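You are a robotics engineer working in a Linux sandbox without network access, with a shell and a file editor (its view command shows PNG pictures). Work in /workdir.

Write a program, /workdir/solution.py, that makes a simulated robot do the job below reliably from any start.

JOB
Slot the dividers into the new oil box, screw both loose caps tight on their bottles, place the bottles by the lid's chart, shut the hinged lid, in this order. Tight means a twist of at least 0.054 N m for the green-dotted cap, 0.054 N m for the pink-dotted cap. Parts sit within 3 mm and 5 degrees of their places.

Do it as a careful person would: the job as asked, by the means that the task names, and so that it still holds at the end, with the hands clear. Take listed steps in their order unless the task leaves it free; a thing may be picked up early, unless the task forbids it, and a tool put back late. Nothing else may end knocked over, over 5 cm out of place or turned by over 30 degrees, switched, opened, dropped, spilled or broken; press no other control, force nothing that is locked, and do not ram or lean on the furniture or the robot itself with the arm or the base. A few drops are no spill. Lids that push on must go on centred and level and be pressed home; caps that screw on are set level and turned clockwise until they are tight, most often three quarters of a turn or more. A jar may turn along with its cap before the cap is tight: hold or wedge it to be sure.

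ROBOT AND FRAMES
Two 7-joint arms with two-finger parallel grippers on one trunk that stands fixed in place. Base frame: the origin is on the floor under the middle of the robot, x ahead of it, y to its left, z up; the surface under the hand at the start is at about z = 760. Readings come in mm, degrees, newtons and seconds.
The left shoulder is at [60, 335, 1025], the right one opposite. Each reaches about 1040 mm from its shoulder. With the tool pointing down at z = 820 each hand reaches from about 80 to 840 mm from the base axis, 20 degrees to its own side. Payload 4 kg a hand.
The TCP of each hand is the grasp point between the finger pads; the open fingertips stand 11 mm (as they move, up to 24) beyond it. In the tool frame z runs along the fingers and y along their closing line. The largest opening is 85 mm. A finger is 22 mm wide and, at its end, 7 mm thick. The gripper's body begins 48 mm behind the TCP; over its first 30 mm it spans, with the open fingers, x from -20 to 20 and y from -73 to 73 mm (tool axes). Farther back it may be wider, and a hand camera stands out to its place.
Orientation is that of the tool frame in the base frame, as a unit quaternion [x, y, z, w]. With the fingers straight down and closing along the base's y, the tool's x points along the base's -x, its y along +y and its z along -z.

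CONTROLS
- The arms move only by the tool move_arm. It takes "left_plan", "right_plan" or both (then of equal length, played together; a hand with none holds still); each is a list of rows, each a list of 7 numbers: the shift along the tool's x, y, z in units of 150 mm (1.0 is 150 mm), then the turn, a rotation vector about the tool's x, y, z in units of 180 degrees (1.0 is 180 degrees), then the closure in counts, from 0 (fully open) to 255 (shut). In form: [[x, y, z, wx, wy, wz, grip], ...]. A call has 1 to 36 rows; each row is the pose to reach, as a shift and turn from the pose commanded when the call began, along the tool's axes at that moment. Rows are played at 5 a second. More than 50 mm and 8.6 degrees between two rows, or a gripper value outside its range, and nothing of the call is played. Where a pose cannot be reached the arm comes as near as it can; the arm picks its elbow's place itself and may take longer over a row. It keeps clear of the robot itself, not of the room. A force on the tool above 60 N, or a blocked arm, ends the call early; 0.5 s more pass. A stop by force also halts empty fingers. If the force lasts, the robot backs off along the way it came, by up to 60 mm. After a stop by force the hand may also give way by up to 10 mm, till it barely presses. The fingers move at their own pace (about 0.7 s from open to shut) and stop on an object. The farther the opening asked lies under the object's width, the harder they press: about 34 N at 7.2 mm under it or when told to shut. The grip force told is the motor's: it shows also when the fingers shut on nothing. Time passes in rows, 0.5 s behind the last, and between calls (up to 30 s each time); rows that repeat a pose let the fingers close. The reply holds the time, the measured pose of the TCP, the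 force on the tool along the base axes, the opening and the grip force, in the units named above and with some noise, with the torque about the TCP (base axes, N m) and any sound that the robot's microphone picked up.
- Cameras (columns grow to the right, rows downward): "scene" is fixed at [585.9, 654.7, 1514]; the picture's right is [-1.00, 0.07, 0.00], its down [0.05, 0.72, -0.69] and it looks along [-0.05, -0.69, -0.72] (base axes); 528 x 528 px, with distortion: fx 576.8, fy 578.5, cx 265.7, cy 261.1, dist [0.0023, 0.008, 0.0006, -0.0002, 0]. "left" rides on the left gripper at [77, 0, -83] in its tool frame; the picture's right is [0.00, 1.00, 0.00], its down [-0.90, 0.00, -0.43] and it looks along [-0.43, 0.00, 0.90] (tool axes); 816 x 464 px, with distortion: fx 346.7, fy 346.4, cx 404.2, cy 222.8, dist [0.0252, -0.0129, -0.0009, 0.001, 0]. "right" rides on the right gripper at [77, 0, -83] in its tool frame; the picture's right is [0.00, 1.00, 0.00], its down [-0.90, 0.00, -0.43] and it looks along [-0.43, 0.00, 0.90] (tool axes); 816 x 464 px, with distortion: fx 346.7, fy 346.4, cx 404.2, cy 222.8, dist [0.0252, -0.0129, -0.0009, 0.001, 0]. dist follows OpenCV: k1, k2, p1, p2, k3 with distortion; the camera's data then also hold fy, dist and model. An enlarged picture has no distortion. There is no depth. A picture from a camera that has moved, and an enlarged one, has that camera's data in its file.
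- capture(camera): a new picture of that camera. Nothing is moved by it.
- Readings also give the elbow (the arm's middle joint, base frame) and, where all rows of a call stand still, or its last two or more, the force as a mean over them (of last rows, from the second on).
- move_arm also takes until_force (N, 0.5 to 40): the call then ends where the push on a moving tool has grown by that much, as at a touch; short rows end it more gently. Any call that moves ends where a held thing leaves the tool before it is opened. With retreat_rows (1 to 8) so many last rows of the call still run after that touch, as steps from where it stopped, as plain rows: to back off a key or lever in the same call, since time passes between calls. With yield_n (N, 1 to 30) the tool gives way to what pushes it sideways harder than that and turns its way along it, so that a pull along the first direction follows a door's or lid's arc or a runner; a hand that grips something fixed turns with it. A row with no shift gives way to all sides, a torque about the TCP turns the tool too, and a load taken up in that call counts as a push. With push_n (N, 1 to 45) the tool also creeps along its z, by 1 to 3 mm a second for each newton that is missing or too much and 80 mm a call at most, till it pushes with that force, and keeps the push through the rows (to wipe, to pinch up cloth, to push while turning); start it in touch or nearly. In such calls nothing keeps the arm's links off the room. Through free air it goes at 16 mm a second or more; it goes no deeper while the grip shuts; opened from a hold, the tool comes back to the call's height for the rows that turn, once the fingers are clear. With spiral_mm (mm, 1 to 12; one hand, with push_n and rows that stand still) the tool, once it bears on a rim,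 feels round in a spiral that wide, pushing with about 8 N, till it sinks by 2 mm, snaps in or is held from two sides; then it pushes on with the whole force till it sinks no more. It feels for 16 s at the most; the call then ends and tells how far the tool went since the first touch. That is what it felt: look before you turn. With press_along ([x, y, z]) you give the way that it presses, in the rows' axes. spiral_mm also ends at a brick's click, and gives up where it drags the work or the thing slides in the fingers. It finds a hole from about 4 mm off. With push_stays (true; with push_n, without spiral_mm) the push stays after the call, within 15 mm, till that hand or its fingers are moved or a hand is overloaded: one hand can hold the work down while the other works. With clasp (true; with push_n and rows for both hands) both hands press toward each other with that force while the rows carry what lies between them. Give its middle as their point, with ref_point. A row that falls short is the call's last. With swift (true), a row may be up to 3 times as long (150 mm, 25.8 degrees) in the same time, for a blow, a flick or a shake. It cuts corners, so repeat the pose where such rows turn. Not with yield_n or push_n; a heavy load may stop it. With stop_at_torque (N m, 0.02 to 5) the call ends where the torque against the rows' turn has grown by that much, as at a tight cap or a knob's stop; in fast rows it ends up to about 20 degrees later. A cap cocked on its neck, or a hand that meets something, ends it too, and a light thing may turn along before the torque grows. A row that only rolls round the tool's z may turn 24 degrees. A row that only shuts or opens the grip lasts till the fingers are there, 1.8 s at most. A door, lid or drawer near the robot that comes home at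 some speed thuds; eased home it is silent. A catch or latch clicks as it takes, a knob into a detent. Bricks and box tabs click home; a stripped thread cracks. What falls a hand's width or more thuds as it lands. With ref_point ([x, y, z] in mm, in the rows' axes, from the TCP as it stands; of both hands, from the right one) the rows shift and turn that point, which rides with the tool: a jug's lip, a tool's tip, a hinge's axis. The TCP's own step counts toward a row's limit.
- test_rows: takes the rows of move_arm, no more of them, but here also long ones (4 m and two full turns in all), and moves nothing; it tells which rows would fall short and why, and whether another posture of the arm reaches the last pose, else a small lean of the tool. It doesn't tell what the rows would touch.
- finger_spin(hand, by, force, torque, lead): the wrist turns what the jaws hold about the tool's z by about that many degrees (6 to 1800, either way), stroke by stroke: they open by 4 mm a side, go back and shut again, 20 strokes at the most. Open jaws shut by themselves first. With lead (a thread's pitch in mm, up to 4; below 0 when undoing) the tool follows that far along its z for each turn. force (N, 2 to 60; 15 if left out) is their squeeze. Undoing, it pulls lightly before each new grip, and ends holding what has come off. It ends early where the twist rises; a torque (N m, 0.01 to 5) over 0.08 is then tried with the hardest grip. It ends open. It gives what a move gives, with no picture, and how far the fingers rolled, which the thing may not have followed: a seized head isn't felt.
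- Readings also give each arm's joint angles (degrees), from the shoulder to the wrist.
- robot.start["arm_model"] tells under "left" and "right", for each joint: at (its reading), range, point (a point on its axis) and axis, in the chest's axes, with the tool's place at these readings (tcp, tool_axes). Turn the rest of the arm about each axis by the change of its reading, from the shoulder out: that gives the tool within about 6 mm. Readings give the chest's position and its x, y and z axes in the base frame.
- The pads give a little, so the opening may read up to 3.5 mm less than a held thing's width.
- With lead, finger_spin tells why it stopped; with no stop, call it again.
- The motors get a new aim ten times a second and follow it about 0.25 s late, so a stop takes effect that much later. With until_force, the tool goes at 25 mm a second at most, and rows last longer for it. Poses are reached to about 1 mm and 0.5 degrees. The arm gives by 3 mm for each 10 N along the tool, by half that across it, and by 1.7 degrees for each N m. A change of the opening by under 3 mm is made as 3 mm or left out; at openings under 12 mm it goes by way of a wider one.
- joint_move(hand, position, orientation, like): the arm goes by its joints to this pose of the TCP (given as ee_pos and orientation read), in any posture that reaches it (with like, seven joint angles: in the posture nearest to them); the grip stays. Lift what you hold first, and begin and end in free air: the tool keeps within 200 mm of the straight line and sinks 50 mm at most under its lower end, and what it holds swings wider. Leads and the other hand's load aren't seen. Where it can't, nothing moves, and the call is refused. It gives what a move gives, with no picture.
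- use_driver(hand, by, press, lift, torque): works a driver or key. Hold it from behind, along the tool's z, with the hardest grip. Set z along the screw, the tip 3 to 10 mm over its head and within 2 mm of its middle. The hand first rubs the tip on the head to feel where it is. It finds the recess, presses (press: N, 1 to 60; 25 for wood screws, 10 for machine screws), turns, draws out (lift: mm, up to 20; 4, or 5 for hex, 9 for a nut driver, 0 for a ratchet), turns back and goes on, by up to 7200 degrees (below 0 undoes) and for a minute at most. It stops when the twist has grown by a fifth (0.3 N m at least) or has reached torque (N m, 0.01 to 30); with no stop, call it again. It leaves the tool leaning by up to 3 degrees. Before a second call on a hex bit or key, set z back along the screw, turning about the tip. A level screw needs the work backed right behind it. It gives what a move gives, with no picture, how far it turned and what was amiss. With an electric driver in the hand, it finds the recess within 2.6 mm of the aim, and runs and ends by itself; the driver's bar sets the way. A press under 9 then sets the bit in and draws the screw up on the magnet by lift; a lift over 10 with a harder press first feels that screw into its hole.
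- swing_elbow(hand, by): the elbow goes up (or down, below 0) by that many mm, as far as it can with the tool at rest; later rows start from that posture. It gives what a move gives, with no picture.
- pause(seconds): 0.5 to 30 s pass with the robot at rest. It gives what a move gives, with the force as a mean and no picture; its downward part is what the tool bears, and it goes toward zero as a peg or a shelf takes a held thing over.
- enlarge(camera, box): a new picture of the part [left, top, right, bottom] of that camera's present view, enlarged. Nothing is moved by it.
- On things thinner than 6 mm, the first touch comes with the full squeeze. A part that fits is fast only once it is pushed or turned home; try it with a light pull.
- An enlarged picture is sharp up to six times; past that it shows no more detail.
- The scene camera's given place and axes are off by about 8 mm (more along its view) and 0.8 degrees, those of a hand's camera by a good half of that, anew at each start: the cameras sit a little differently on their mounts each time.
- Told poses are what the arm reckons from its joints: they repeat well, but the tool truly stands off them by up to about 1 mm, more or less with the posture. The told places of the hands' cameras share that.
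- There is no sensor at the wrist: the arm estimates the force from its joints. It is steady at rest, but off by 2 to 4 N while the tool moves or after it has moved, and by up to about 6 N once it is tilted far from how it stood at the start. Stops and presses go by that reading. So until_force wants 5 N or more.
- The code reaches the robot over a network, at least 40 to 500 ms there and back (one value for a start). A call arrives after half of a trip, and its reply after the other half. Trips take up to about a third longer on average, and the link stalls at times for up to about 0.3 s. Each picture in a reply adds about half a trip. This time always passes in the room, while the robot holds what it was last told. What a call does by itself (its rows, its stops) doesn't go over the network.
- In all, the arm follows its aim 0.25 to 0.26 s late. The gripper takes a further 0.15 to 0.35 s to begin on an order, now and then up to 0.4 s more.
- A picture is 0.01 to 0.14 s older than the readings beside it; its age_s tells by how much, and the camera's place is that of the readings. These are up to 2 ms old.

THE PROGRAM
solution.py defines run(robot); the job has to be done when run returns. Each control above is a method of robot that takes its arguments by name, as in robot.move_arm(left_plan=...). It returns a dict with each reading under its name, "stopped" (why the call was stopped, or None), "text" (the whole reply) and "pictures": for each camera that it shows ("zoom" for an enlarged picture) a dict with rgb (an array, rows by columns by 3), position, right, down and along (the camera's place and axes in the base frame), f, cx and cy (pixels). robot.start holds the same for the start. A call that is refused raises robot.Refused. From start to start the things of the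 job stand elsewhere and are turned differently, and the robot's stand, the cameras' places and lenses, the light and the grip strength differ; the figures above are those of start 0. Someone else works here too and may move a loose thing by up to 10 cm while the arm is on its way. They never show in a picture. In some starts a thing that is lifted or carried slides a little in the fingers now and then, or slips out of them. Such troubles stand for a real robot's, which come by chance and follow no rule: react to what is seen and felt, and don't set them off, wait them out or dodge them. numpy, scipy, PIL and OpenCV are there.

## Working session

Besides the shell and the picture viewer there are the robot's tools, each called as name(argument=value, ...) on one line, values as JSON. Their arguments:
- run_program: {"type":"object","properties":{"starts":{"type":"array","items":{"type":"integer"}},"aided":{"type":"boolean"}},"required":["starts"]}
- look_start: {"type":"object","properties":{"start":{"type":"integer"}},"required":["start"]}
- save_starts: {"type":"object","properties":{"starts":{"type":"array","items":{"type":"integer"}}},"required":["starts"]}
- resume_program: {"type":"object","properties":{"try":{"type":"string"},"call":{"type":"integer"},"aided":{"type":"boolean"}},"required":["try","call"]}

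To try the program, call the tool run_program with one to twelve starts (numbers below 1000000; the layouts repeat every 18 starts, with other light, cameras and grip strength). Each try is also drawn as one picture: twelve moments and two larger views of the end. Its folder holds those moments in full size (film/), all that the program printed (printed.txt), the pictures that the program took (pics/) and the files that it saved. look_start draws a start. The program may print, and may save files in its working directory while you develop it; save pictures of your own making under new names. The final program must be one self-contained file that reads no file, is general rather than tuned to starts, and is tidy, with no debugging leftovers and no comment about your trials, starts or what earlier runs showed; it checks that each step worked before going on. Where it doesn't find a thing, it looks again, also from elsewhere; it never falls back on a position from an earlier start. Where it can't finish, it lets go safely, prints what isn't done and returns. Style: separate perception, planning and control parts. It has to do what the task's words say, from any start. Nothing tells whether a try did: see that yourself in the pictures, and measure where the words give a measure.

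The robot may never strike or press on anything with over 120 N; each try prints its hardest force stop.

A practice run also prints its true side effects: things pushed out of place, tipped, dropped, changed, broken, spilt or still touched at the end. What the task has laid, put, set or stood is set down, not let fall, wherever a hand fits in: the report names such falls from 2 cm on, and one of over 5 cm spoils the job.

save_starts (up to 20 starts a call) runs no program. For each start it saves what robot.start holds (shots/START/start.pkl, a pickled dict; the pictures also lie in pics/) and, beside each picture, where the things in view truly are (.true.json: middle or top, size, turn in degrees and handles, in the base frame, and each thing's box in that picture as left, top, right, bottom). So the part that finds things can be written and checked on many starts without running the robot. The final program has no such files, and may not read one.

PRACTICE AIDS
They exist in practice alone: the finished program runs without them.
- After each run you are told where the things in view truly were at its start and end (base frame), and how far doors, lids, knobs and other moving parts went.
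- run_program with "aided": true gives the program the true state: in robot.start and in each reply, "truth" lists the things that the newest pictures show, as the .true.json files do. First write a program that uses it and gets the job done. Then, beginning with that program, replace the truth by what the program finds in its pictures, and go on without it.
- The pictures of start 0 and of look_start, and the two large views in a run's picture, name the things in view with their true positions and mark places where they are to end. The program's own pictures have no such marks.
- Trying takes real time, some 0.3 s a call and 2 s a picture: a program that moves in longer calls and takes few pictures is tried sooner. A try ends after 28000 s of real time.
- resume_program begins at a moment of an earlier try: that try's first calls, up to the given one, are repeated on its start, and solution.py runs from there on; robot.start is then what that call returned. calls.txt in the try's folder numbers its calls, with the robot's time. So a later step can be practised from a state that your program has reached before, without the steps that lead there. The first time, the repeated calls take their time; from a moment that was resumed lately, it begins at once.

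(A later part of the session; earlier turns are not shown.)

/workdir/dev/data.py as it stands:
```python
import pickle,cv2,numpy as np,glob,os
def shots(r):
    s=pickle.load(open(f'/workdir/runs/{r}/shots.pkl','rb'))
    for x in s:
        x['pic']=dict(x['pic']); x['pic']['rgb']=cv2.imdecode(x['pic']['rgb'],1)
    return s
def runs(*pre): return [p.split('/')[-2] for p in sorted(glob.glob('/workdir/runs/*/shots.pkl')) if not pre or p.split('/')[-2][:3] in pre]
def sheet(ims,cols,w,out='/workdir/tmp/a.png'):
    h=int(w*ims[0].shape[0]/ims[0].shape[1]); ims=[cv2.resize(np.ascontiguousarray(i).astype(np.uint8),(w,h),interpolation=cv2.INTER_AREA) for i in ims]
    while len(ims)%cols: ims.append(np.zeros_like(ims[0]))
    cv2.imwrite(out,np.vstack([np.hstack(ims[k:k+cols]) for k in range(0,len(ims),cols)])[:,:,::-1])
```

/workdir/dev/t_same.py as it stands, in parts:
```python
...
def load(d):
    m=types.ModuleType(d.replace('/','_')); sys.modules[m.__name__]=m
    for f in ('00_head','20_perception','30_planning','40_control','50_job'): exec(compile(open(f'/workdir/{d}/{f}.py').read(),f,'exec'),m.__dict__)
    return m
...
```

```bash
cd /workdir; sed -n '/^def can_stand/,$p' src/20_perception.py; sed -n '110,178p' src/20_perception.py
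```

```text
def can_stand(world, point):
    """Whether there is ground at that point, with room for a thing, in the part of the table that matters."""
    box = world.box
    if np.all(np.abs(box.local(point)[:2]) < BOX_HALF + 7.0):
        return any(norm(point - box.cell(number)) < 8.0 and point[2] == FLOOR_Z for number in range(9))
    margin = world.mat.margin(point)
    return point[2] == (MAT_Z if margin > -6.0 else TABLE_Z) and margin > -190.0 and not box.behind(point)


def survey_sheet(box, step):
    return Sheet(box.centre + [-260.0, -180.0], box.centre + [200.0, 470.0], step)


def peaks(scores, least, span):
    """Where the scores have a peak higher than that, the highest first."""
    smooth = cv2.GaussianBlur(np.maximum(scores, 0.0), (0, 0), 1.5) * (scores > least)
    highest = (smooth > 0.0) & (smooth == maximum_filter(smooth, span))
    return sorted(zip(*np.nonzero(highest)), key=lambda index: -scores[index])


def item_scores(colours, sheet, kind):
    """For each point of a rectified picture, how well it passes for the top of such an item.

    A cap shows a white ring round a dot, an open bottle a white disc in dark glass, and a
    lying cap or bottle a white patch with nothing white around it.
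    """
    if kind == "lying":
        around = mean_over(paleness(colours), sheet.ring(16.0, 18.0))
        return sheet.least(paleness(colours), 0.0, 6.5) - np.fmax(around, 0.8)
    if kind == "open":
        return sheet.least(paleness(colours), 0.0, 5.5) + np.minimum(sheet.least(-paleness(colours), 9.0, 10.0), -0.6)
    white, grey = (sheet.least(image, 8.6, 9.6) - mean_over(image, sheet.ring(0.0, 7.0))
                   for image in (whiteness(colours), greyness(colours)))
    return np.nan_to_num(np.minimum(np.maximum(white, grey), sheet.least(whiteness(colours), 8.6, 9.6) - 0.5))


def sightings_of_items(view, world):
    """Where one view seems to show an item: its score, its kind and the point of the ground under it."""
    sheet, found = survey_sheet(world.box, 1.0), []
    for kind, height, least in (*((*pair, 0.12) for pair in HEIGHT.items()), ("lying", 20.0, 0.4)):
        points = sheet.at(MAT_Z - 3.0 + height)
        scores = item_scores(view.colours(points), sheet, kind)
        for index, ground in product(peaks(scores, least, 15), (TABLE_Z, MAT_Z, FLOOR_Z)[:2 + (kind == "bottle")]):
            ray = points[index] - view.position
            point = np.r_[view.position[:2] + ray[:2] * (ground + height - view.position[2]) / ray[2], ground]
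            doubted = kind != "lying" and any(norm(point - place) < 5.0 for place in world.doubted)
            if can_stand(world, point) and not doubted:
                found.append((scores[index], kind, point))
    return found


def top_outline(item, _):
    """The edge of the dropper in an open bottle, of the dot on a cap, or of an overturned cap's mouth."""
    radius = DROPPER_RADIUS if item.kind == "open" else DOT_RADIUS if item.upright else MOUTH_RADIUS
    return round_edge(item.middle + HEIGHT[item.kind] / 2 * UP, *np.eye(3)[:2], radius, np.arange(32) * np.pi / 16)


def lying_outline(item, eye):
    """The edges of the white of a lying item's cap: its sides, its ends, and the dot or mouth that is in sight."""
    middle, half = item.top - HEIGHT["cap"] / 2 * item.axis, HEIGHT["cap"] / 2
    side = unit(np.cross(item.axis, eye - middle))
    span = (half - 2.0) * item.axis
    edges = [straight_edge(middle + CAP_RADIUS * out - span, middle + CAP_RADIUS * out + span, out, 1.5)
             for out in (-side, side)]
    for way in (item.axis, -item.axis):
        face = middle + half * way, np.cross(side, item.axis), side
        end = round_edge(*face, CAP_RADIUS - 0.7, np.linspace(-1.0, 1.0, 9))
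        edges.append(replace(end, outward=np.tile(way, (9, 1))))
        if unit(eye - middle) @ way > 0.25 and (item.kind == "cap" or way is item.axis):
            disc = round_edge(*face, (DOT_RADIUS + MOUTH_RADIUS) / 2, np.linspace(-2.4, 2.4, 13))
            edges.append(replace(disc, outward=-disc.outward))
    return sum(edges[1:], edges[0])


def lying_item(kind, cap_middle, yaw):
    return Item(kind, cap_middle - (HEIGHT[kind] - HEIGHT["cap"] / 2) * heading(yaw), heading(yaw))


def fit_item(views, item, reach, swing=9.0):
    """The item fitted to the pictures near where it was, or None."""
    features = [paleness] if item.lying or item.kind == "open" else DOT_FEATURES
    outline, share = (lying_outline, 55) if item.lying else (top_outline, 75)
    for step in (1.0, 0.25):
        shapes = [item]
        if item.lying:
            middle = item.top - HEIGHT["cap"] / 2 * item.axis
            turns = np.arange(-swing, swing + 0.1, 6.0 * step)
            shapes = [lying_item(item.kind, middle, azimuth(item.axis) + turn) for turn in turns]
        shape, shift, contrast = best_match(views, shapes, outline, features, reach, step, share)
        item, reach, swing = replace(item, base=shape.base + shift, axis=shape.axis), 1.0, 4.5
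    return item if contrast > 0.15 else None


def disc_colour(view, middle, axis):
    first, second = np.linalg.svd(axis[None])[2][1:]
    rings = [round_edge(middle, first, second, radius, np.arange(8) * np.pi / 4).points for radius in (2.5, 5.0)]
    return np.median(view.colours(np.vstack(rings)), axis=0)


def label_colour(views, bottle):
    """The colour of the label, from the view that shows the most of it."""
    for view in sorted(views, key=lambda view: abs(unit(view.position - bottle.base) @ bottle.axis)):
        side = unit(np.cross(bottle.axis, view.position - bottle.base))
        arc = round_edge(bottle.base, np.cross(side, bottle.axis), side, BODY_RADIUS, np.linspace(-0.8, 0.8, 7)).points
        colour = np.median(view.colours(np.vstack([arc + h * bottle.axis for h in range(12, 27, 3)])), axis=0)
        if np.isfinite(colour).all():
            return colour
    return None


def read_standing(views, kind, base):
    """The upright item, or overturned cap, on which the views agree; or None."""
    views = [view for view in views if np.isfinite(disc_colour(view, base + HEIGHT[kind] * UP, UP)).all()]
    fits = [(view, fit_item([view], Item(kind, base, UP), 4.0)) for view in views]
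    fits = [(view, fit.base, disc_colour(view, fit.top, UP)) for view, fit in fits if fit is not None]
    fits = [fit for fit in fits if norm(tint(fit[2]) - tint(np.median([other[2] for other in fits], axis=0))) < 0.2]
    if len(fits) < 2 or (kind == "bottle" and 2 * len(fits) <= len(views)):
        return None
    views, bases, colours = zip(*fits)
    item = Item(kind, np.mean(bases, axis=0), UP, np.median(colours, axis=0))
    if kind == "open":
        return replace(item, colour=label_colour(views, item))
    return Item(kind, item.top, -UP) if kind == "cap" and not is_dot(item.colour) else item


def strips_around(views, point, span, feature):
    """A feature on strips as wide as a bottle, and by how much it is less beside them: for each view,
    for every five degrees round the point, and for each distance from it in that span."""
    spots = np.array(list(product(np.arange(*span, 1.5), (-18.0, -6.0, -2.0, 2.0, 6.0, 18.0), [0.0])))
    spots = point + spots @ rotation(np.outer(np.arange(0.0, -360.0, -5.0), UP))
    values = np.nan_to_num([feature(view.colours(spots)) for view in views]).reshape(len(views), 72, -1, 6)
    inside = values[..., 1:-1].mean(axis=3)
    return np.array([inside, inside - values[..., [0, -1]].mean(axis=3)])


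def read_lying(views, point, chart):
    """The lying item whose cap is over that point of the ground, or None. A loose cap may point either way.

    A bottle shows a shoulder of glass, a label in one of the chart's colours, and its sides there or at its foot.
    """
    over = point + 22.0 * UP
    shoulder, foot = (strips_around(views, over, span, amber)[1].max(axis=2).mean(axis=0)
                      for span in ((12.0, 19.0), (45.0, 56.0)))
    label, sides = np.max([strips_around(views, over, (27.0, 40.0), partial(likeness, colour=colour)).mean(axis=(1, 3))
                           for colour in chart], axis=0)
    body = gaussian_filter1d(np.min([shoulder, label, np.maximum(sides, foot)], axis=0), 1.0, mode="wrap")
    if body.max() > 0.42:
        bottle = fit_item(views, lying_item("bottle", point + BODY_RADIUS * UP, 5.0 * body.argmax() + 180.0), 4.0, 24.0)
        return bottle and replace(bottle, colour=label_colour(views, bottle))
    return fit_item(views, lying_item("cap", point + CAP_RADIUS * UP, 0.0), 4.0, 90.0)


def read_ends(view, cap):
    """The lying cap, turned the right way round by whether the end in sight has the dot or the mouth; or None."""
    cap = fit_item([view], cap, 7.0, 24.0)
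    if cap is None:
        return None
    near = cap.axis * np.sign((view.position - cap.middle) @ cap.axis)
    dotted = is_dot(disc_colour(view, cap.middle + HEIGHT["cap"] / 2 * near, near))
    return lying_item("cap", cap.middle, azimuth(near if dotted else -near))


def bottle_pattern():
    """Points on and beside a bottle, as height, radius and angle from the side that is seen, and for
    each how much it counts that it is white, and that it has the bottle's own colour."""
    arc, sides = np.linspace(-1.2, 1.2, 5), (-np.pi / 2, np.pi / 2)
    groups = [((45.0, 51.5, 58.0), [CAP_RADIUS], arc, 1.0, 0.0),                # the cap
              ((46.0, 51.5, 57.0), [CAP_RADIUS + 2.5], sides, -0.5, 0.0),       # beside it
              ((40.0, 63.0), [CAP_RADIUS], arc[1:4], -0.5, 0.0),                # under and over it
              ([60.0], [5.5], np.arange(6.0), 0.0, 0.3),                        # its dot
              ((8.0, 14.0, 22.0, 28.0), [BODY_RADIUS], arc, 0.0, 1.0),          # the label
              ((8.0, 18.0, 28.0), [BODY_RADIUS + 2.5], sides, 0.0, -0.5),       # beside it
              ((2.0, 34.0), [BODY_RADIUS], arc[1:4], 0.0, -0.5)]                # under and over it
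    return np.array([[*point, *np.divide(group[3:], np.prod([len(part) for part in group[:3]]))]
                     for group in groups for point in product(*group[:3])]).T


def fit_leaning(views, eye, seen, colour):
    """The bottle of that colour, in whatever attitude, whose cap lies near the line from the eye to
    the point seen; and how well it fits."""
    height, radius, angle, as_white, as_coloured = bottle_pattern()
    pattern = np.c_[height, radius * np.cos(angle), radius * np.sin(angle)]

    def bottles(numbers):
        x, y, z, yaw, tilt = numbers
        along = Rotation.from_euler("ZY", np.c_[yaw, tilt], degrees=True).apply(UP)
        return eye + np.outer((z - eye[2]) / (seen - eye)[2], seen - eye) + np.c_[x, y, 0.0 * z], along

    def cost(numbers):
        tops, along = bottles(numbers)
        bases, scores = tops - HEIGHT["bottle"] * along, []
        for view in views:
            side = unit(np.cross(along, view.position - bases))
            frames = np.stack([along, np.cross(side, along), side], axis=1)
            colours = view.colours(bases[:, None] + pattern @ frames)
            white = np.nan_to_num(ramp(paleness(colours), 0.8, 1.4))
            scores.append(white @ as_white + likeness(colours, colour) @ as_coloured)
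        return np.maximum(TABLE_Z - bases[:, 2], 0.0) - np.mean(scores, axis=0)

    bounds = [(-14.0, 14.0), (-14.0, 14.0), (TABLE_Z + 8.0, RIM_Z + 64.0), (-180.0, 180.0), (0.0, 130.0)]
    best = differential_evolution(cost, bounds, maxiter=70, popsize=24, **GLOBAL_SEARCH)
    (top,), (along,) = bottles(best.x[:, None])
    along = along if along[2] < 0.98 else UP
    return -best.fun, Item("bottle", top - HEIGHT["bottle"] * along, along, colour)


def find_stray_bottle(views, world, colour):
    """The bottle of that colour, wherever and however it has come to rest; or None.

    The search starts from white patches near that colour that are no known bottle's.
    """
    sheet, fits = survey_sheet(world.box, 1.5), []
    points = sheet.at(RIM_Z)
    for view in views:
        colours, rays = view.colours(points), unit(points - view.position)
        near = maximum_filter(mean_over(likeness(colours, colour), sheet.ring(0.0, 6.0)), 55)
        scores = np.nan_to_num(sheet.least(paleness(colours), 0.0, 5.0) * near)
        for bottle in world.bottles:
            scores[norm(np.cross(rays, bottle.top - 6.0 * bottle.axis - view.position)) < 13.0] = 0.0
        fits += [fit_leaning(views, view.position, points[index], colour) for index in peaks(scores, 0.3, 15)[:3]]
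    score, bottle = max(fits, key=lambda fit: fit[0], default=(0.0, None))
    return bottle if score > 0.95 else None


def is_cap_of(item, bottle):
    """Whether what was taken for a loose cap is the one on that bottle."""
    return item.kind == "cap" and norm((item.middle - bottle.top + HEIGHT["cap"] / 2 * bottle.axis)[:2]) < 15.0


def find_items(views, sightings, chart):
    """The bottles and caps among the sightings, a list for each view, that bear a closer look."""
    items, tried = [], []
    for _, kind, point in sorted(sum(sightings, []), key=lambda sighting: (sighting[1] == "lying", -sighting[0])):
        if (any(norm((item.top - point)[:2]) < 19.0 for item in items)
                or any(k == kind and norm(p - point) < 4.0 for k, p in tried)):
            continue
        tried.append((kind, point))
        if kind == "lying":
            showing = {view: p for view, seen in zip(views, sightings) for _, k, p in seen
                       if k == kind and norm(p - point) < 9.0}
            item = None
            if len(showing) > 1:
                item = read_lying(list(showing), np.mean(list(showing.values()), axis=0), chart)
        else:
            item = read_standing(views, kind, point)
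        if item is not None:
            items.append(item)
    bodies = [item.base + height * item.axis for item in items if item.lying and item.kind != "cap"
              for height in (8.0, 20.0, 32.0)]
    return [item for item in items
            if item.lying or all(norm((item.base - body)[:2]) > item.radius + 8.0 for body in bodies)]


def all_counted(items, spare):
    """Whether there are nine bottles with their numbers, a cap for each open one, and at most that many to spare."""
    kinds, numbers = Counter(item.kind for item in items), [item.number for item in items if item.kind != "cap"]
    return len(numbers) == 9 and None not in numbers and 0 <= kinds["cap"] - kinds["open"] <= spare


def name_items(items, chart, camera):
    """Gives each item whose colour shows the number of its dot on the chart, be it in shade or in glare."""
    tints = tint(np.minimum(np.multiply.outer((0.7, 1.0, 1.4), chart), 255.0 / camera.grey))

    def match(things, numbers):
        things = [thing for thing in things if thing.colour is not None]
        costs = np.array([norm(tint(thing.colour) - tints[:, numbers]).min(axis=0) for thing in things])
        for k, choice in zip(*linear_sum_assignment(costs.reshape(len(things), len(numbers)))):
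            things[k].number = numbers[choice]

    match([item for item in items if item.kind != "cap"], range(len(chart)))
    match([item for item in items if item.kind == "cap"],
          [item.number for item in items if item.kind == "open" and item.number is not None])
def mean_over(image, window):
    """The mean in a window round each point, of the part that is in sight."""
    seen = np.isfinite(image)
    total, share = (cv2.filter2D(layer.astype(np.float32), -1, (window / window.sum()).astype(np.float32),
                                 borderType=cv2.BORDER_CONSTANT) for layer in (np.where(seen, image, 0.0), seen))
    return np.where(share > 0.6, total / np.maximum(share, 0.6), np.nan)


def ramp(value, low, high):
    return np.clip((value - low) / (high - low), 0.0, 1.0)


def warmth(colours):
    return colours[..., 0] - colours[..., 2]


def whiteness(colours):
    return np.minimum(np.minimum(colours[..., 0], colours[..., 1]), colours[..., 2])


def greyness(colours):
    """Zero on white, grey and black, and the lower the stronger a colour is."""
    return whiteness(colours) + whiteness(-colours)


def saturation(colours):
    return greyness(colours) / (whiteness(-colours) - 0.05)


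def paleness(colours):
    """Like whiteness, but lower on light colours."""
    return np.maximum(whiteness(colours) + 0.5 * greyness(colours), 0.0)


def amber(colours):
    """Near 1 on the dark brown glass of the bottles."""
    red, green, _ = np.moveaxis(colours + 0.03, -1, 0)
    return ramp(red / green, 1.15, 1.4) * ramp(-red, -1.2, -0.85)


def tint(colour):
    """A colour as a point that moves little when the light gets brighter or dimmer."""
    level = colour.mean(axis=-1, keepdims=True) + 0.15
    return np.concatenate([colour / level, 0.35 * np.log(level)], axis=-1)


def likeness(colours, colour):
    return np.nan_to_num(np.exp(-(norm(tint(colours) - tint(colour)) / 0.35) ** 2))


def is_dot(colour):
    """Whether the colour is a loose cap's green or pink; its inside is neither, in warm light or cold."""
    return bool(abs(colour[1] - (colour[0] + colour[2]) / 2) > 0.13 * (colour.mean() + 0.05))


def woodiness(colours):
    """Near 1 on pale wood; near 0 on the mat, on white things and on strong colours."""
    red, green, blue = np.moveaxis(colours + 0.03, -1, 0)
    return ramp(red / (blue + 0.08), 1.12, 1.3) * ramp(blue / red, 0.25, 0.33) * ramp(green / red, 0.61, 0.68)


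DOT_FEATURES = (lambda colours: -whiteness(colours), lambda colours: -greyness(colours))


# ---- fitting shapes to edges -----------------------------------------------------------

GLOBAL_SEARCH = {"polish": False, "updating": "deferred", "vectorized": True, "seed": 0}
```

View /workdir/runs/040_start904/film.png

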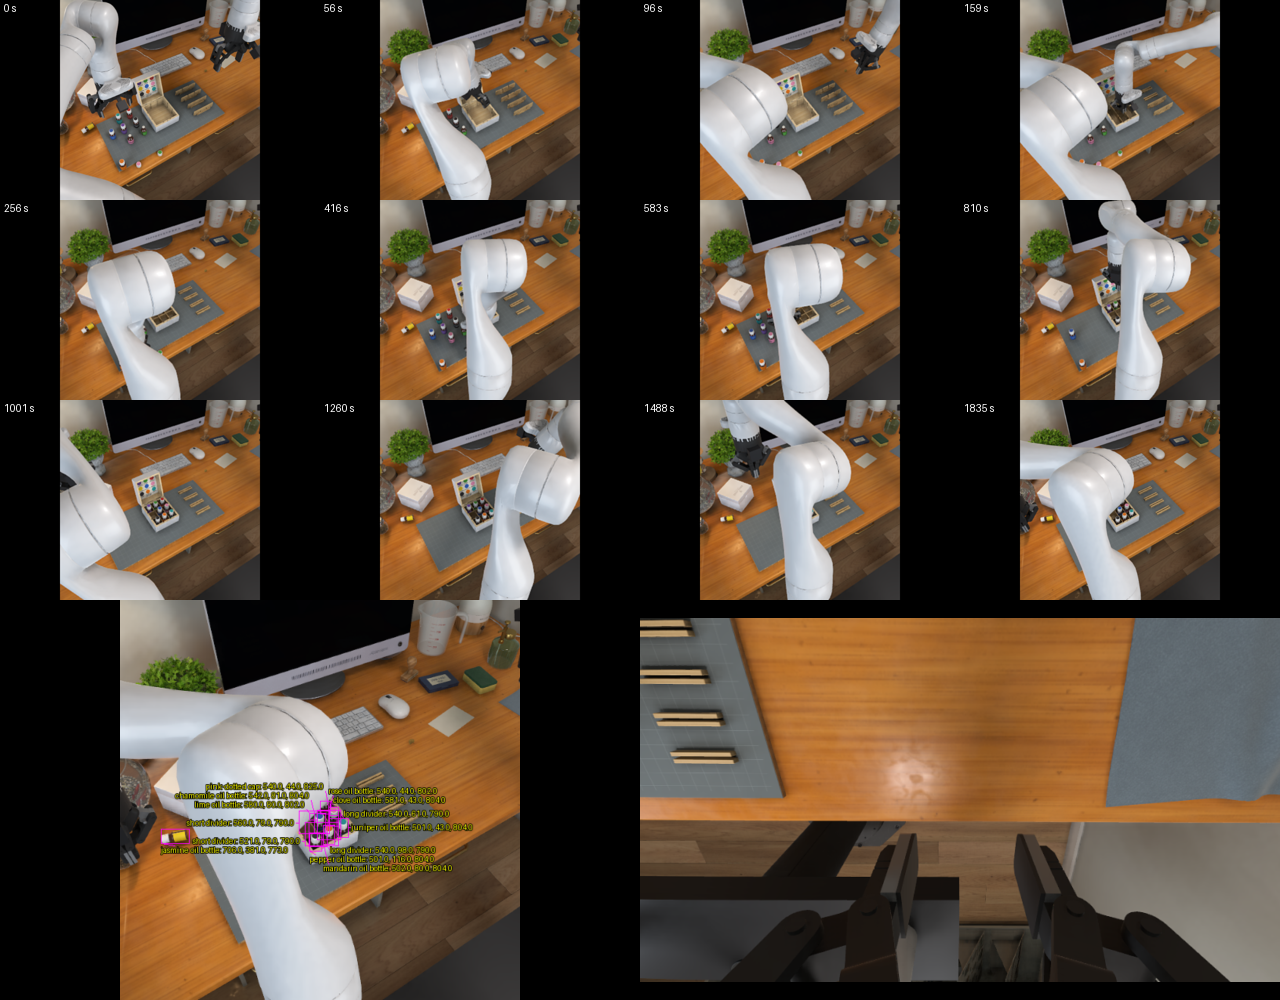

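```bash
cd /workdir/dev; cat > /tmp/v.py <<'E'
from data import *
import json
d='/workdir/runs/040_start904/pics/'
ids=[1014,1021,1028,1035,1043,1050,1057]
import os
fs=sorted([f for f in os.listdir(d) if f.endswith('_left.png')],key=lambda f:int(f.split('_')[0]))[-6:]
print(fs)
ims=[cv2.imread(d+f)[:,:,::-1] for f in fs]
sheet(ims,2,760)
print(json.load(open(d+fs[0][:-3]+'json')))
E
PYTHONPATH=.:$PYTHONPATH python /tmp/v.py; cat spy.py | head -70
```

```text
['1085_left.png', '1092_left.png', '1099_left.png', '1107_left.png', '1114_left.png', '1121_left.png']
{'position': [510.1, 111.6, 1240.2], 'right': [0.0356, -0.99, -0.1365], 'down': [-0.9742, -0.0648, 0.2162], 'along': [-0.2229, 0.1252, -0.9668], 'f': 346.7, 'cx': 404.2, 'cy': 222.8, 'fy': 346.4, 'dist': [0.0252, -0.0129, -0.0009, 0.001, 0], 'model': 'radial', 'age_s': 0.132}


import pickle, sys, time, traceback
class Spy:
    def __init__(s,robot):
        s.r=robot; s.start=robot.start; s.Refused=robot.Refused; s.truth=robot.start.get('truth'); s.prev=None; s.shots=[]; s.t=0; s.n=0
    def __getattr__(s,name):
        f=getattr(s.r,name)
        def call(**kw):
            s.n+=1; r=f(**kw)
            if r.get('truth'): s.truth=r['truth']
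            h='left' if 'left_plan' in kw or kw.get('hand')=='left' else 'right'
            extra=[l for l in r['text'].split('\n') if not l.startswith(('left','right','time_s','chest'))]
            opts={k:v for k,v in kw.items() if 'plan' not in k}
            if name=='pause': s.t=r['time_s']; return r
            if name=='test_rows': print('  test',h,r['text'][:200])
            elif h+'_ee_pos' in r:
                s.t=r['time_s']
                e=Rotation.from_quat(r[h+'_orientation']).as_euler('ZYX',degrees=True)
                print(' ',h[0],s.n,name[:4],len(kw.get(h+'_plan',[])),opts or '',r[h+'_ee_pos'],'%.0f %.0f %.0f'%(e[0],-e[1],wrap(e[2]-180)),'F',r[h+'_force'],'w',r[h+'_gripper_width'],round(r[h+'_finger_force']),'J',np.round(r[h+'_joint angles']).astype(int).tolist(),'t',r['time_s'],extra or '')
            if s.truth and h+'_ee_pos' in r and name!='test_rows':
                wd=r[h+'_gripper_width']; Rm=Rotation.from_quat(r[h+'_orientation']).as_matrix(); pp=np.array(r[h+'_ee_pos'])
                if 1<wd<27 and r[h+'_finger_force']>10:
                    c=[t for t in s.truth if 'yaw' in t and (('divider' in t['name'])==(wd<5))]
                    t=min(c,key=lambda t:norm(np.array(t['centre'])-pp-Rm[:,2]*(27 if wd<5 else 30))) if c else None
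                    if t: print('      H'+'ELD',h[0],t['name'],((np.array(t['centre'])-pp)@Rm).round(1).tolist(),'tilt',t['tilt'])
            if s.truth:
                now={}
                for t in s.truth:
                    k=t['name']
                    while k in now: k+='+'
                    now[k]=(t['centre'],t.get('yaw',t.get('now')),t.get('tilt'))
                if s.prev:
                        p=s.prev.get(k)
                        if p is None or norm(np.array(v[0])-p[0])>1.5 or abs(wrap(v[1]-p[1]))>3 or abs((v[2] or 0)-(p[2] or 0))>1.5:
                            print('      TRUE',k,*v); s.prev[k]=v
                else: s.prev=now
            return r
        return call
def _fmt(x):
    if isinstance(x,Item): return '%s#%s%s%s'%(x.kind,x.number,x.base.round(1).tolist(),'' if x.upright else ' ax%.0f'%azimuth(x.axis) if x.lying else ' INV' if x.overturned else ' ax%.0f tilt%.0f'%(azimuth(x.axis),x.tilt))
    if isinstance(x,Divider): return 'div%.0f%s@%.1f r%.0f'%(x.length,x.middle.round(1).tolist(),x.yaw,x.roll)
    if isinstance(x,Box): return 'box%s@%.2f'%(x.centre.round(1).tolist(),x.yaw)
    if isinstance(x,Mat): return 'mat%s%s@%.1f'%(x.centre.round(1).tolist(),x.half.round(1).tolist(),x.yaw)
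    if isinstance(x,Arm): return x.name
    if isinstance(x,(list,tuple)): return '['+' '.join(map(_fmt,x))+']'
    if isinstance(x,(float,np.ndarray)): return str(np.round(np.asarray(x,float),2).tolist())
    return '' if isinstance(x,(View,Mosaic,World)) else str(x)[:40]
_look=Arm.look
def look(self,target=None,half=None):
    v=_look(self,target,half); p=dict(v.picture); p['rgb']=cv2.imencode('.png',p['rgb'])[1]
    fs=[f.name for f in traceback.extract_stack() if f.name not in('<listcomp>','look','w')]
    spy=self.robot; spy.shots.append(dict(tag=fs[-1],hand=self.name,pic=p,truth=spy.truth,pose=self.measured(),width=self.width,target=target,t=spy.t,mount=self.camera.mount.copy(),grey=self.camera.grey.copy(),box=JOB[0].world.box and (JOB[0].world.box.centre,JOB[0].world.box.yaw),mat=JOB[0].world.mat and vars(JOB[0].world.mat)))
    print('  shot',len(spy.shots)-1,fs[-1]); return v
Arm.look=look
def _trace_method(cls,name,before=True,after=None):
    f=getattr(cls,name)
    def w(self,*a,**k):
        if before: print('==',name,*map(_fmt,a))
        r=f(self,*a,**k)
        if after: print('=>',name,after(self,a,r))
        return r
    setattr(cls,name,w)
for _n in ('insert','square_up','relocate','screw_on','tighten','stand_up','move_fallen','run_down','set_aside','put_in_cell','swing_lid','let_go','turn_over','lay_flat','turn_on_edge'):
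    if hasattr(Job,_n): _trace_method(Job,_n)
_trace_method(Job,'calibrate',False,lambda s,a,r:_fmt([a[0],len(r),a[0].camera.mount,a[0].camera.grey,s.world.box]))
_trace_method(Job,'tell_ends',False,lambda s,a,r:_fmt([r,a[1]]))
_trace_method(Job,'look_closely',False,lambda s,a,r:_fmt(a[1]))
_trace_method(Job,'off_centre',False,lambda s,a,r:_fmt([(b.base-s.world.box.cell(b.number))[:2].round(1) for b in sorted(a[1],key=lambda b:b.number)]))
```

View /workdir/tmp/a.png

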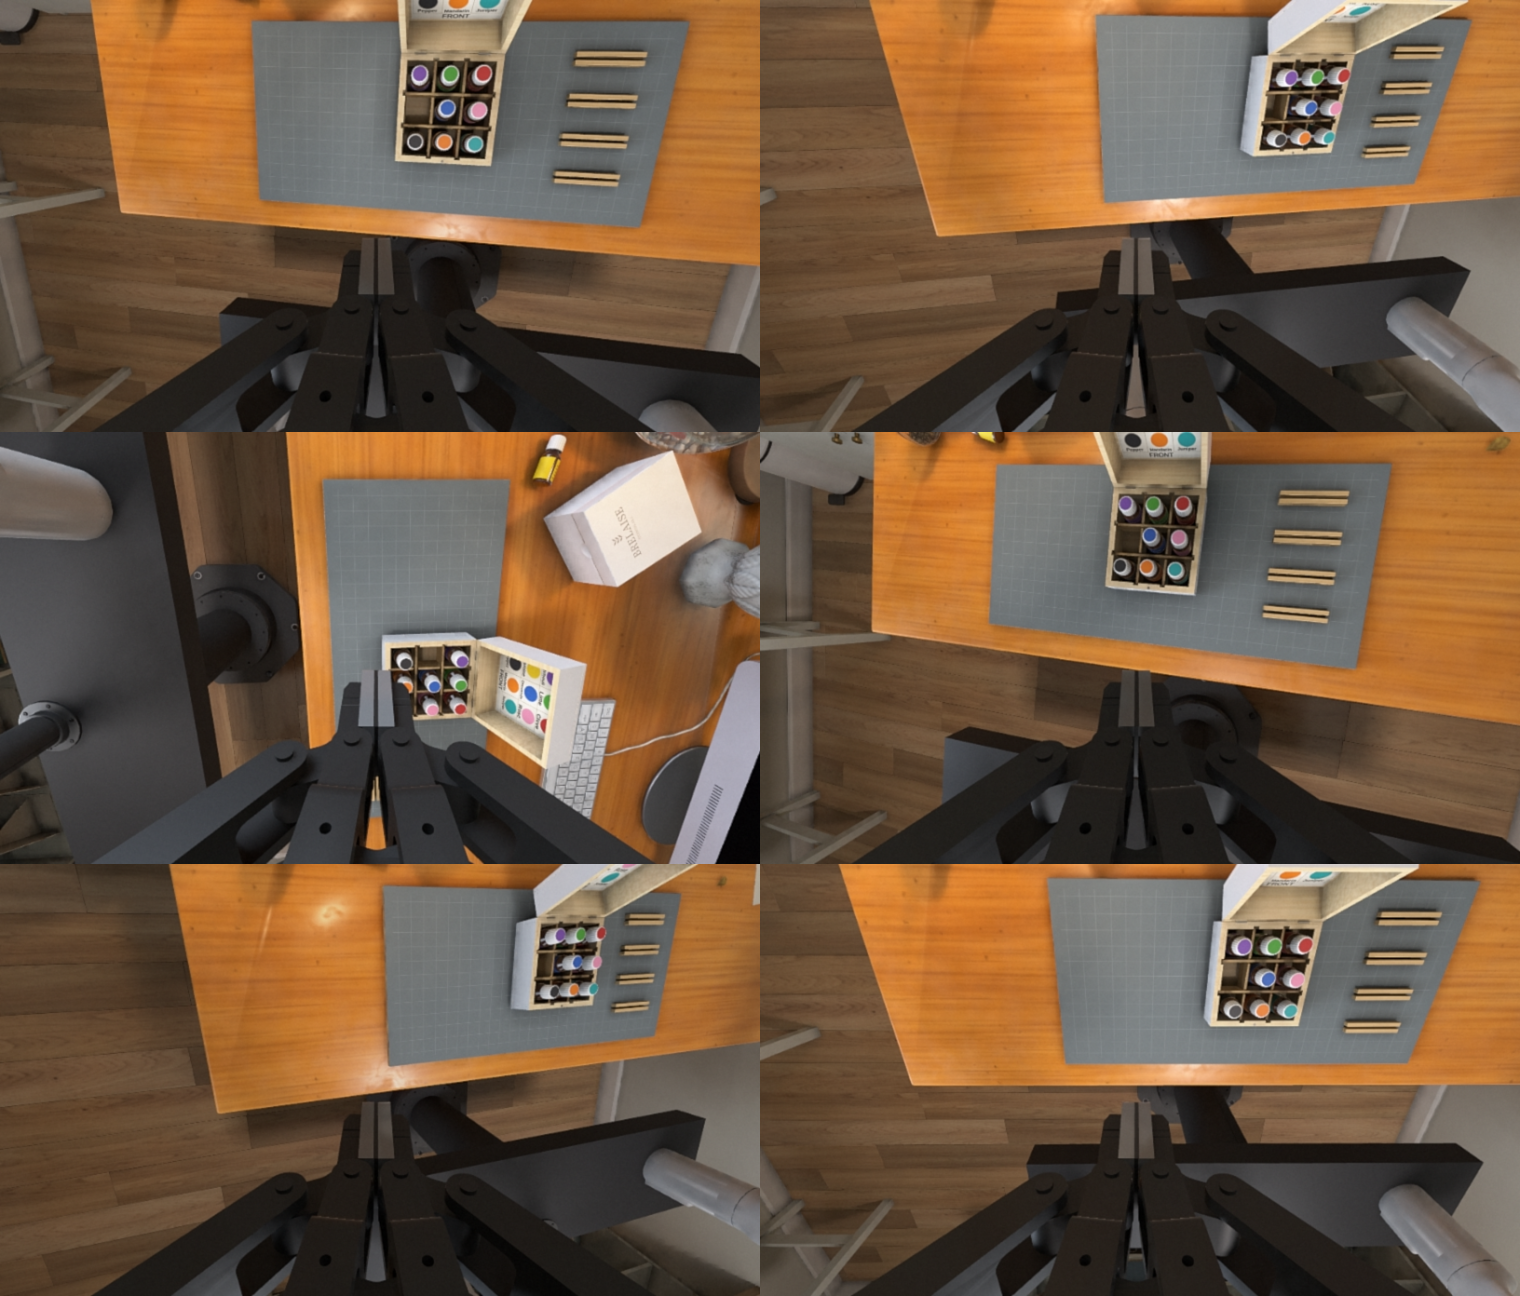

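```bash
cd /workdir; sed -n '/^def facing/,/^def pad_reach/p;/^def grasp_astride/,/^def moved_with/p;/^def free_spots/,/^def lid_path/p' src/30_planning.py; sed -n '56,108p' src/20_perception.py
```

```text
def facing(hand, point):
    return azimuth(point[:3] - SHOULDER[hand])


def unwound(hand, hand_pose):
    """The same pose, its side given by the angle that keeps the wrist nearest to mid-range."""
    middle = facing(hand, hand_pose)
    return pose(hand_pose[:3], middle + wrap(hand_pose[3] - middle), *hand_pose[4:])


def wrist_and_elbow(hand, hand_pose):
    """Where they are, from the shoulder, when the elbow is as high as it can be."""
    wrist = hand_pose[:3] - WRIST_TO_TCP * axes(hand_pose)[:, 2] - SHOULDER[hand]
    span = norm(wrist)
    rise = (np.arcsin(wrist[2] / span)
            + np.arccos(np.clip((UPPER_ARM ** 2 + span ** 2 - FOREARM ** 2) / (2 * UPPER_ARM * span), -1.0, 1.0)))
    return wrist, UPPER_ARM * (np.cos(rise) * heading(azimuth(wrist)) + np.sin(rise) * UP)


def in_reach(hand, hand_pose, roll=ROLL_RANGE, bend=12.0):
    """Whether the arm takes that pose well away from its limits and from straight joints."""
    wrist, elbow = wrist_and_elbow(hand, hand_pose)
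    forearm, tool, outward = (wrist - elbow) / FOREARM, axes(hand_pose)[:, 2], heading(azimuth(wrist))
    inward = forearm[2] * outward - (forearm @ outward) * UP
    bent = np.arccos(np.clip(forearm @ tool, -1.0, 1.0))
    return bool(WRIST_RANGE[0] < norm(wrist) < WRIST_RANGE[1] and elbow @ outward > 80.0
                and bend < np.degrees(bent) < 113.0 and tool @ inward > -0.5 * np.sin(bent)
                and abs(hand_pose[3] - facing(hand, hand_pose)) <= roll)


def drawn_into_reach(hand, hand_pose):
    """The pose, shifted toward or away from the shoulder as far as the arm's length needs it."""
    wrist = wrist_and_elbow(hand, hand_pose)[0]
    limits = np.sqrt(np.maximum(np.add(WRIST_RANGE, (-10.0, 10.0)) ** 2 - wrist[2] ** 2, 0.0))
    return shifted(hand_pose, (np.clip(norm(wrist[:2]), *limits) - norm(wrist[:2])) * heading(azimuth(wrist)))


def route(hand, obstacles, shape, start, goal, margin):
    """Up, across and down again, as low as the way is free."""
    for height in max(start[2], goal[2]) + np.r_[0.0:90.0:5.0, 90.0:300.0:15.0]:
        corners = [raised(p, height - p[2]) for p in (start, goal)]
        across = [drawn_into_reach(hand, p) for p in corners[:1] + between(*corners, 20.0, 12.0)]
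        if obstacles.clearance(shape, across) >= margin:
            break
    way = [start] + corners + [goal]
    way = [p for a, b in zip(way, way[1:]) if norm(b - a) > 0.5 for p in between(a, b, 44.0, 7.9)]
    return [drawn_into_reach(hand, p) for p in way[:-1]] + [goal]


def viewpoint(target, side, lean, distance, tilt=0.0):
    """The pose in which the hand's camera looks straight at the target from that far."""
    attitude = pose(np.zeros(3), side, lean, tilt)
    return shifted(attitude, target - axes(attitude) @ (CAMERA_AT + distance * CAMERA_ALONG))


def reachable_viewpoint(hand, world, target, side, lean, distance):
    """That viewpoint, slanted away from the shoulder and drawn back as far as it has to be."""
    obstacles, shape = Obstacles(world), hand_shape(85.0)
    outward = np.radians(side - facing(hand, target))
    for extra, slant in product((0.0, 30.0, 60.0), (0.0, 8.0, 16.0, 24.0, 32.0, 40.0, -10.0, -20.0)):
        view = unwound(hand, viewpoint(target, side, lean + slant * np.cos(outward), distance + extra,
                                       -slant * np.sin(outward)))
        if in_reach(hand, view) and obstacles.clearance(shape, [view]) > 15.0:
            return view
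    return None


def end_views(hand, world, cap):
    """Poses from which the hand's camera has a clear sight of one end of a lying cap."""
    obstacles = Obstacles(world, cap)
    ends = sorted(azimuth(cap.axis) + np.array([0.0, 180.0]), key=lambda end: abs(wrap(end - facing(hand, cap.middle))))
    for lean, end, turn in product((-20.0, -5.0), ends, (0.0, 25.0, -25.0)):
        view = reachable_viewpoint(hand, world, cap.middle, end + turn, lean, 200.0)
        if view is not None:
            sight = unit(from_tool(view, CAMERA_AT) - cap.middle)
            line = cap.middle + np.outer(np.arange(15.0, 200.0, 5.0), sight)
            if abs(sight @ cap.axis) > 0.45 and obstacles.distance(line).min() > 8.0:
                yield view


def calibration_views(hand, world):
    """Poses that show the box from all round, near and far, and in different parts of the picture."""
    middle, way = world.box.point(0.0, 0.0, RIM_Z), 1.0 if hand == "right" else -1.0
    for turn, lean, distance, aside in ((140, 0, 270, 90), (140, 0, 270, -90), (50, 15, 200, 0), (-40, 15, 330, 60),
                                        (-130, 0, 220, -70), (-130, 0, 220, 70)):
        side = facing(hand, middle) + way * turn
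        yield reachable_viewpoint(hand, world, middle + aside * heading(side + 90.0), side, lean, distance)


def survey_view(hand, eye, target, side):
    """A pose with the camera near `eye` that has the target in the clear part of the picture."""
    changes = product((0.0, -40.0, 40.0, 80.0, 120.0), (0.0, 40.0, 80.0), (0.0, 20.0, -20.0))
    for out, drop, turn in sorted(changes, key=lambda change: abs(change[0]) + 1.5 * change[1] + 2.5 * abs(change[2])):
        camera = eye + out * heading(facing(hand, eye)) - drop * UP
        sight = unit(target - camera) @ rotation((side + turn) * UP)
        attitude = pose(np.zeros(3), side + turn, np.degrees(np.arctan2(sight[0], -sight[2])) + 14.0,
                        np.degrees(np.arcsin(sight[1])) / 2)
        view = unwound(hand, shifted(attitude, camera - axes(attitude) @ CAMERA_AT))
        if in_reach(hand, view):
            return view
    return None


def pad_reach(lean):
def grasp_astride(item, way, slant, line, spare):
    """The jaws astride an item that lies or leans, the camera toward its top (way 1) or its base (-1).

    The hand is at that slant to the item. The pads stay that far from its base and from its underside.
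    """
    yaw = azimuth(item.axis)
    across = np.cross(item.axis, heading(yaw + 90.0))
    point = item.base + (line + pad_reach(slant)) * item.axis + (spare - item.radius + pad_reach(90.0 - slant)) * across
    return pose(point, yaw + 90.0 * (1.0 - way), way * (slant - item.tilt))


def grasp_by_ends(item, turn, lean, aside):
    """The jaws on the two ends of a lying item."""
    attitude = pose(item.middle + aside * heading(azimuth(item.axis) + 90.0), azimuth(item.axis) + turn, lean)
    beyond = (item.radius - 2.0 - PAD_HALF * np.sin(np.radians(abs(lean)))) / np.cos(np.radians(lean))
    return backed(attitude, fingertip(HEIGHT[item.kind]) - beyond)


def moved_with(grasp, before, after):
def free_spots(world, item, room=24.0):
    """Places on the mat, in the left hand's reach, where the item could stand with room around it; nearest first."""
    mat = world.mat
    spots = lattice((*-mat.half, MAT_Z), (*mat.half, MAT_Z), 14.0) @ rotation(mat.yaw * UP).T + np.r_[mat.centre, 0.0]
    spots = spots[(mat.margin(spots) > 22.0) & (norm((spots - SHOULDER["left"])[:, :2]) < WRIST_RANGE[1] - 35.0)
                  & (world.box.local(spots)[:, 1] > -BOX_HALF[1] - 40.0)]
    obstacles = Obstacles(world, item)
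    gaps = np.min([obstacles.distance(spots + h * UP) for h in (10.0, 50.0, 110.0)], axis=0)
    spots = spots[gaps > item.radius + room]
    return spots[np.argsort(norm(spots - item.middle))]


def room_to_turn(world, bottle, place):
    """Whether the left hand can turn all the way round on the bottle, were it to stand there."""
    sides = facing("left", place) + np.arange(-ROLL_RANGE, ROLL_RANGE + 1.0, 20.0)
    poses = [grasp_from_above(Item("bottle", place, UP), side, 0.0) for side in sides]
    return (in_reach("left", raised(poses[1], 60.0))
            and Obstacles(world, bottle).clearance(hand_shape(2 * CAP_RADIUS + JAW_CLEARANCE), poses) > 2.5)


def has_room(hand, obstacles, width, hand_pose, gap=0.5):
    """Whether the hand, opened for a thing of that width, can come down to the pose."""
    return (rate(hand, obstacles, hand_shape(width + JAW_CLEARANCE), unwound(hand, hand_pose), 45.0) or 0.0) > gap


def turns_to_upright(hand, obstacles, item, spots):
    """Pairs of poses that hold an item by its cap: as it lies or leans, and standing at one of the spots."""
    holds = sorted(product((1.0, -1.0), (68.0, 58.0, 45.0, 30.0, 10.0)), key=lambda hold: abs(hold[1] - item.tilt))
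    for spare, (way, slant) in product((2.5, item.radius - 5.0), holds):
        flat = unwound(hand, grasp_astride(item, way, slant, pad_line(item), spare))
        if abs(flat[4]) > 46.0 or way * slant < -46.0 or not has_room(hand, obstacles, 2 * CAP_RADIUS, flat):
            continue
        for spot, turn in product(spots, sorted(range(-160, 181, 20), key=abs)):
            erect = unwound(hand, delivery(flat, item.base, spot, flat[3] + turn, way * slant))
            turning = between(raised(flat, 50.0), raised(erect, 30.0), 100.0, 15.0)
            if (all(in_reach(hand, p, 125.0, 25.0) for p in reversed(turning))
                    and has_room(hand, obstacles, 2 * CAP_RADIUS, erect, 3.0)):
                yield flat, erect


def laid_at(item, spot, yaw):
    return replace(item, base=spot + item.radius * UP - HEIGHT[item.kind] / 2 * heading(yaw), axis=heading(yaw))


def plans_to_right(hand, world, item):
    """Pairs of a grasp and a pose that stand a fallen item up, or lay an overturned cap on its side."""
    obstacles, spots = Obstacles(world, item), free_spots(world, item)
    if item.overturned:
        for spot, yaw in product(spots[:60:12], np.arange(0.0, 360.0, 45.0)):
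            for flat, erect in turns_to_upright(hand, obstacles, laid_at(item, spot, yaw), [item.top]):
                yield erect, flat
    else:
        yield from turns_to_upright(hand, obstacles, item, spots[:80:5])


def can_be_righted(world, item, moved):
    """Whether the left hand could turn the item, once it has been moved like that."""
    later = replace(world, items=[moved if other is item else other for other in world.items])
    return any(plans_to_right("left", later, moved))


def grasps_of_fallen(item):
    """Grasps from above on the body of an item that lies or leans. With each come the item's width
    there and the lean at which the hand then holds it level."""
    line = min(HEIGHT[item.kind] / 2, 22.0) - PAD_HALF
    slants = [slant for slant in item.tilt + np.array([0.0, 20.0, -20.0]) if abs(slant - 90.0) < 35.0]
    for spare, slant, aside, way in product((2.5, item.radius - 5.0), slants, (0.0, -5.0, 5.0, -8.0, 8.0), (1.0, -1.0)):
        yield grasp_astride(item, way, slant, line + aside, spare), 2 * item.radius, way * (slant - 90.0)
    for aside, lean, turn in product((0.0, 4.0, -4.0), (0.0, 20.0, -20.0), (90.0, -90.0) if item.lying else ()):
        yield grasp_by_ends(item, turn, lean, aside), HEIGHT[item.kind], lean


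def plan_to_move_fallen(hand, world, item):
    """A grasp of a fallen item, the pose that lays it where it is easily stood up, and its width; or None."""
    obstacles = Obstacles(world, item)
    grasps = [grasp for grasp in grasps_of_fallen(item) if has_room(hand, obstacles, grasp[1], grasp[0])][:2]
    for spot, turn in product(free_spots(world, item)[::3] if grasps else (), (70.0, -70.0, 100.0, -100.0)):
        yaw = facing("left", spot) + turn
        laid = laid_at(item, spot, yaw)
        unchanged = norm(laid.middle - item.middle) < 15.0 and laid.axis @ item.axis > 0.9
        if unchanged or obstacles.distance(item_shape(laid)).min() < 15.0:
            continue
        for grasp, width, lean in grasps:
            down = unwound(hand, delivery(grasp, item.middle, laid.middle, grasp[3] + yaw - azimuth(item.axis), lean))
            if (has_room(hand, obstacles, width, down, 5.0)
                    and all(can_be_righted(world, item, laid_at(item, spot, yaw + error)) for error in (-10.0, 10.0))):
                return unwound(hand, grasp), down, width
    return None


def plans_to_set_aside(world, item, spots):
    """A standing item, with pairs of poses in which the left hand takes it to one of the spots."""
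    for spot in islice(spots, 8):
        plan = plan_transfer("left", world, item, spot + item.overturned * HEIGHT[item.kind] * UP)
        if plan is not None:
            yield item, *plan


def plans_to_make_room(world, item):
    """Ways to set aside an overturned cap itself, or one of the standing things near the item."""
    def gap(other):
        return norm((item_shape(item) - other.middle)[:, :2]).min()

    if item.overturned:
        spots = (spot for spot in free_spots(world, item, 35.0)[::3]
                 if can_be_righted(world, item, replace(item, base=spot + HEIGHT[item.kind] * UP)))
        yield from plans_to_set_aside(world, item, spots)
    for other in sorted(world.items, key=gap):
        if other is not item and (other.upright or other.overturned) and gap(other) < 60.0:
            spots = (spot for spot in free_spots(world, other) if norm(spot - item.middle) > 110.0)
            yield from plans_to_set_aside(world, other, spots)


def lid_path(box, side, offset):
def zoom_box(sample, hand_pose, target, half):
    """The part of a hand camera's picture, like the sample, that shows the target."""
    size, ray = np.array(sample["rgb"].shape[1::-1]), in_tool(hand_pose, target) - CAMERA_AT
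    right, down = np.array([0.0, 1.0, 0.0]), np.cross(CAMERA_ALONG, [0.0, 1.0, 0.0])
    scale = sample["f"] / (ray @ CAMERA_ALONG)
    reach = size * np.clip(scale * half / size[0], 1.0 / 12.0, 0.5)
    middle = np.clip([sample["cx"] + scale * ray @ right, sample["cy"] + scale * ray @ down], reach, size - reach)
    return [int(edge) for edge in np.r_[middle - reach, middle + reach]]


class Mosaic:
    """Several pictures from one place, the sharpest first."""

    def __init__(self, views):
        self.views, self.camera, self.position = views, views[0].camera, views[0].position

    def colours(self, points):
        seen = self.views[0].colours(points)
        for view in self.views[1:]:
            if np.isnan(seen).any():
                seen = np.where(np.isnan(seen), view.colours(points), seen)
        return seen


class Sheet:
    """A level grid of points, to which pictures are rectified."""

    def __init__(self, low, high, step):
        self.step = step
        self.xy = np.stack(np.meshgrid(*(np.arange(a, b, step) for a, b in zip(low, high)), indexing="ij"), -1)

    def at(self, height):
        return np.dstack([self.xy, np.full(self.xy.shape[:2], height)])

    def offsets(self, reach):
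        """The points of a filter's window, from its middle."""
        ticks = self.step * np.arange(-(reach // self.step), reach // self.step + 1)
        return np.stack(np.meshgrid(ticks, ticks, indexing="ij"), -1)

    def ring(self, inner, outer):
        radius = norm(self.offsets(outer))
        return ((inner <= radius) & (radius <= outer)).astype(np.uint8)

    def least(self, image, inner, outer):
        """The least value on a ring round each point, thin gaps aside."""
        return cv2.erode(cv2.dilate(np.nan_to_num(image, nan=-9.0), np.ones((3, 3), np.uint8)), self.ring(inner, outer))

    def patches(self, mask):
        """The rectangle round each patch of the mask: middle, length, width and direction."""
        for outline in cv2.findContours(mask.astype(np.uint8), cv2.RETR_EXTERNAL, cv2.CHAIN_APPROX_SIMPLE)[0]:
            middle, sides, angle = cv2.minAreaRect(self.xy[outline[:, 0, 1], outline[:, 0, 0]].astype(np.float32))
            yield np.array(middle), max(sides), min(sides), angle + 90.0 * (sides[1] > sides[0])
```

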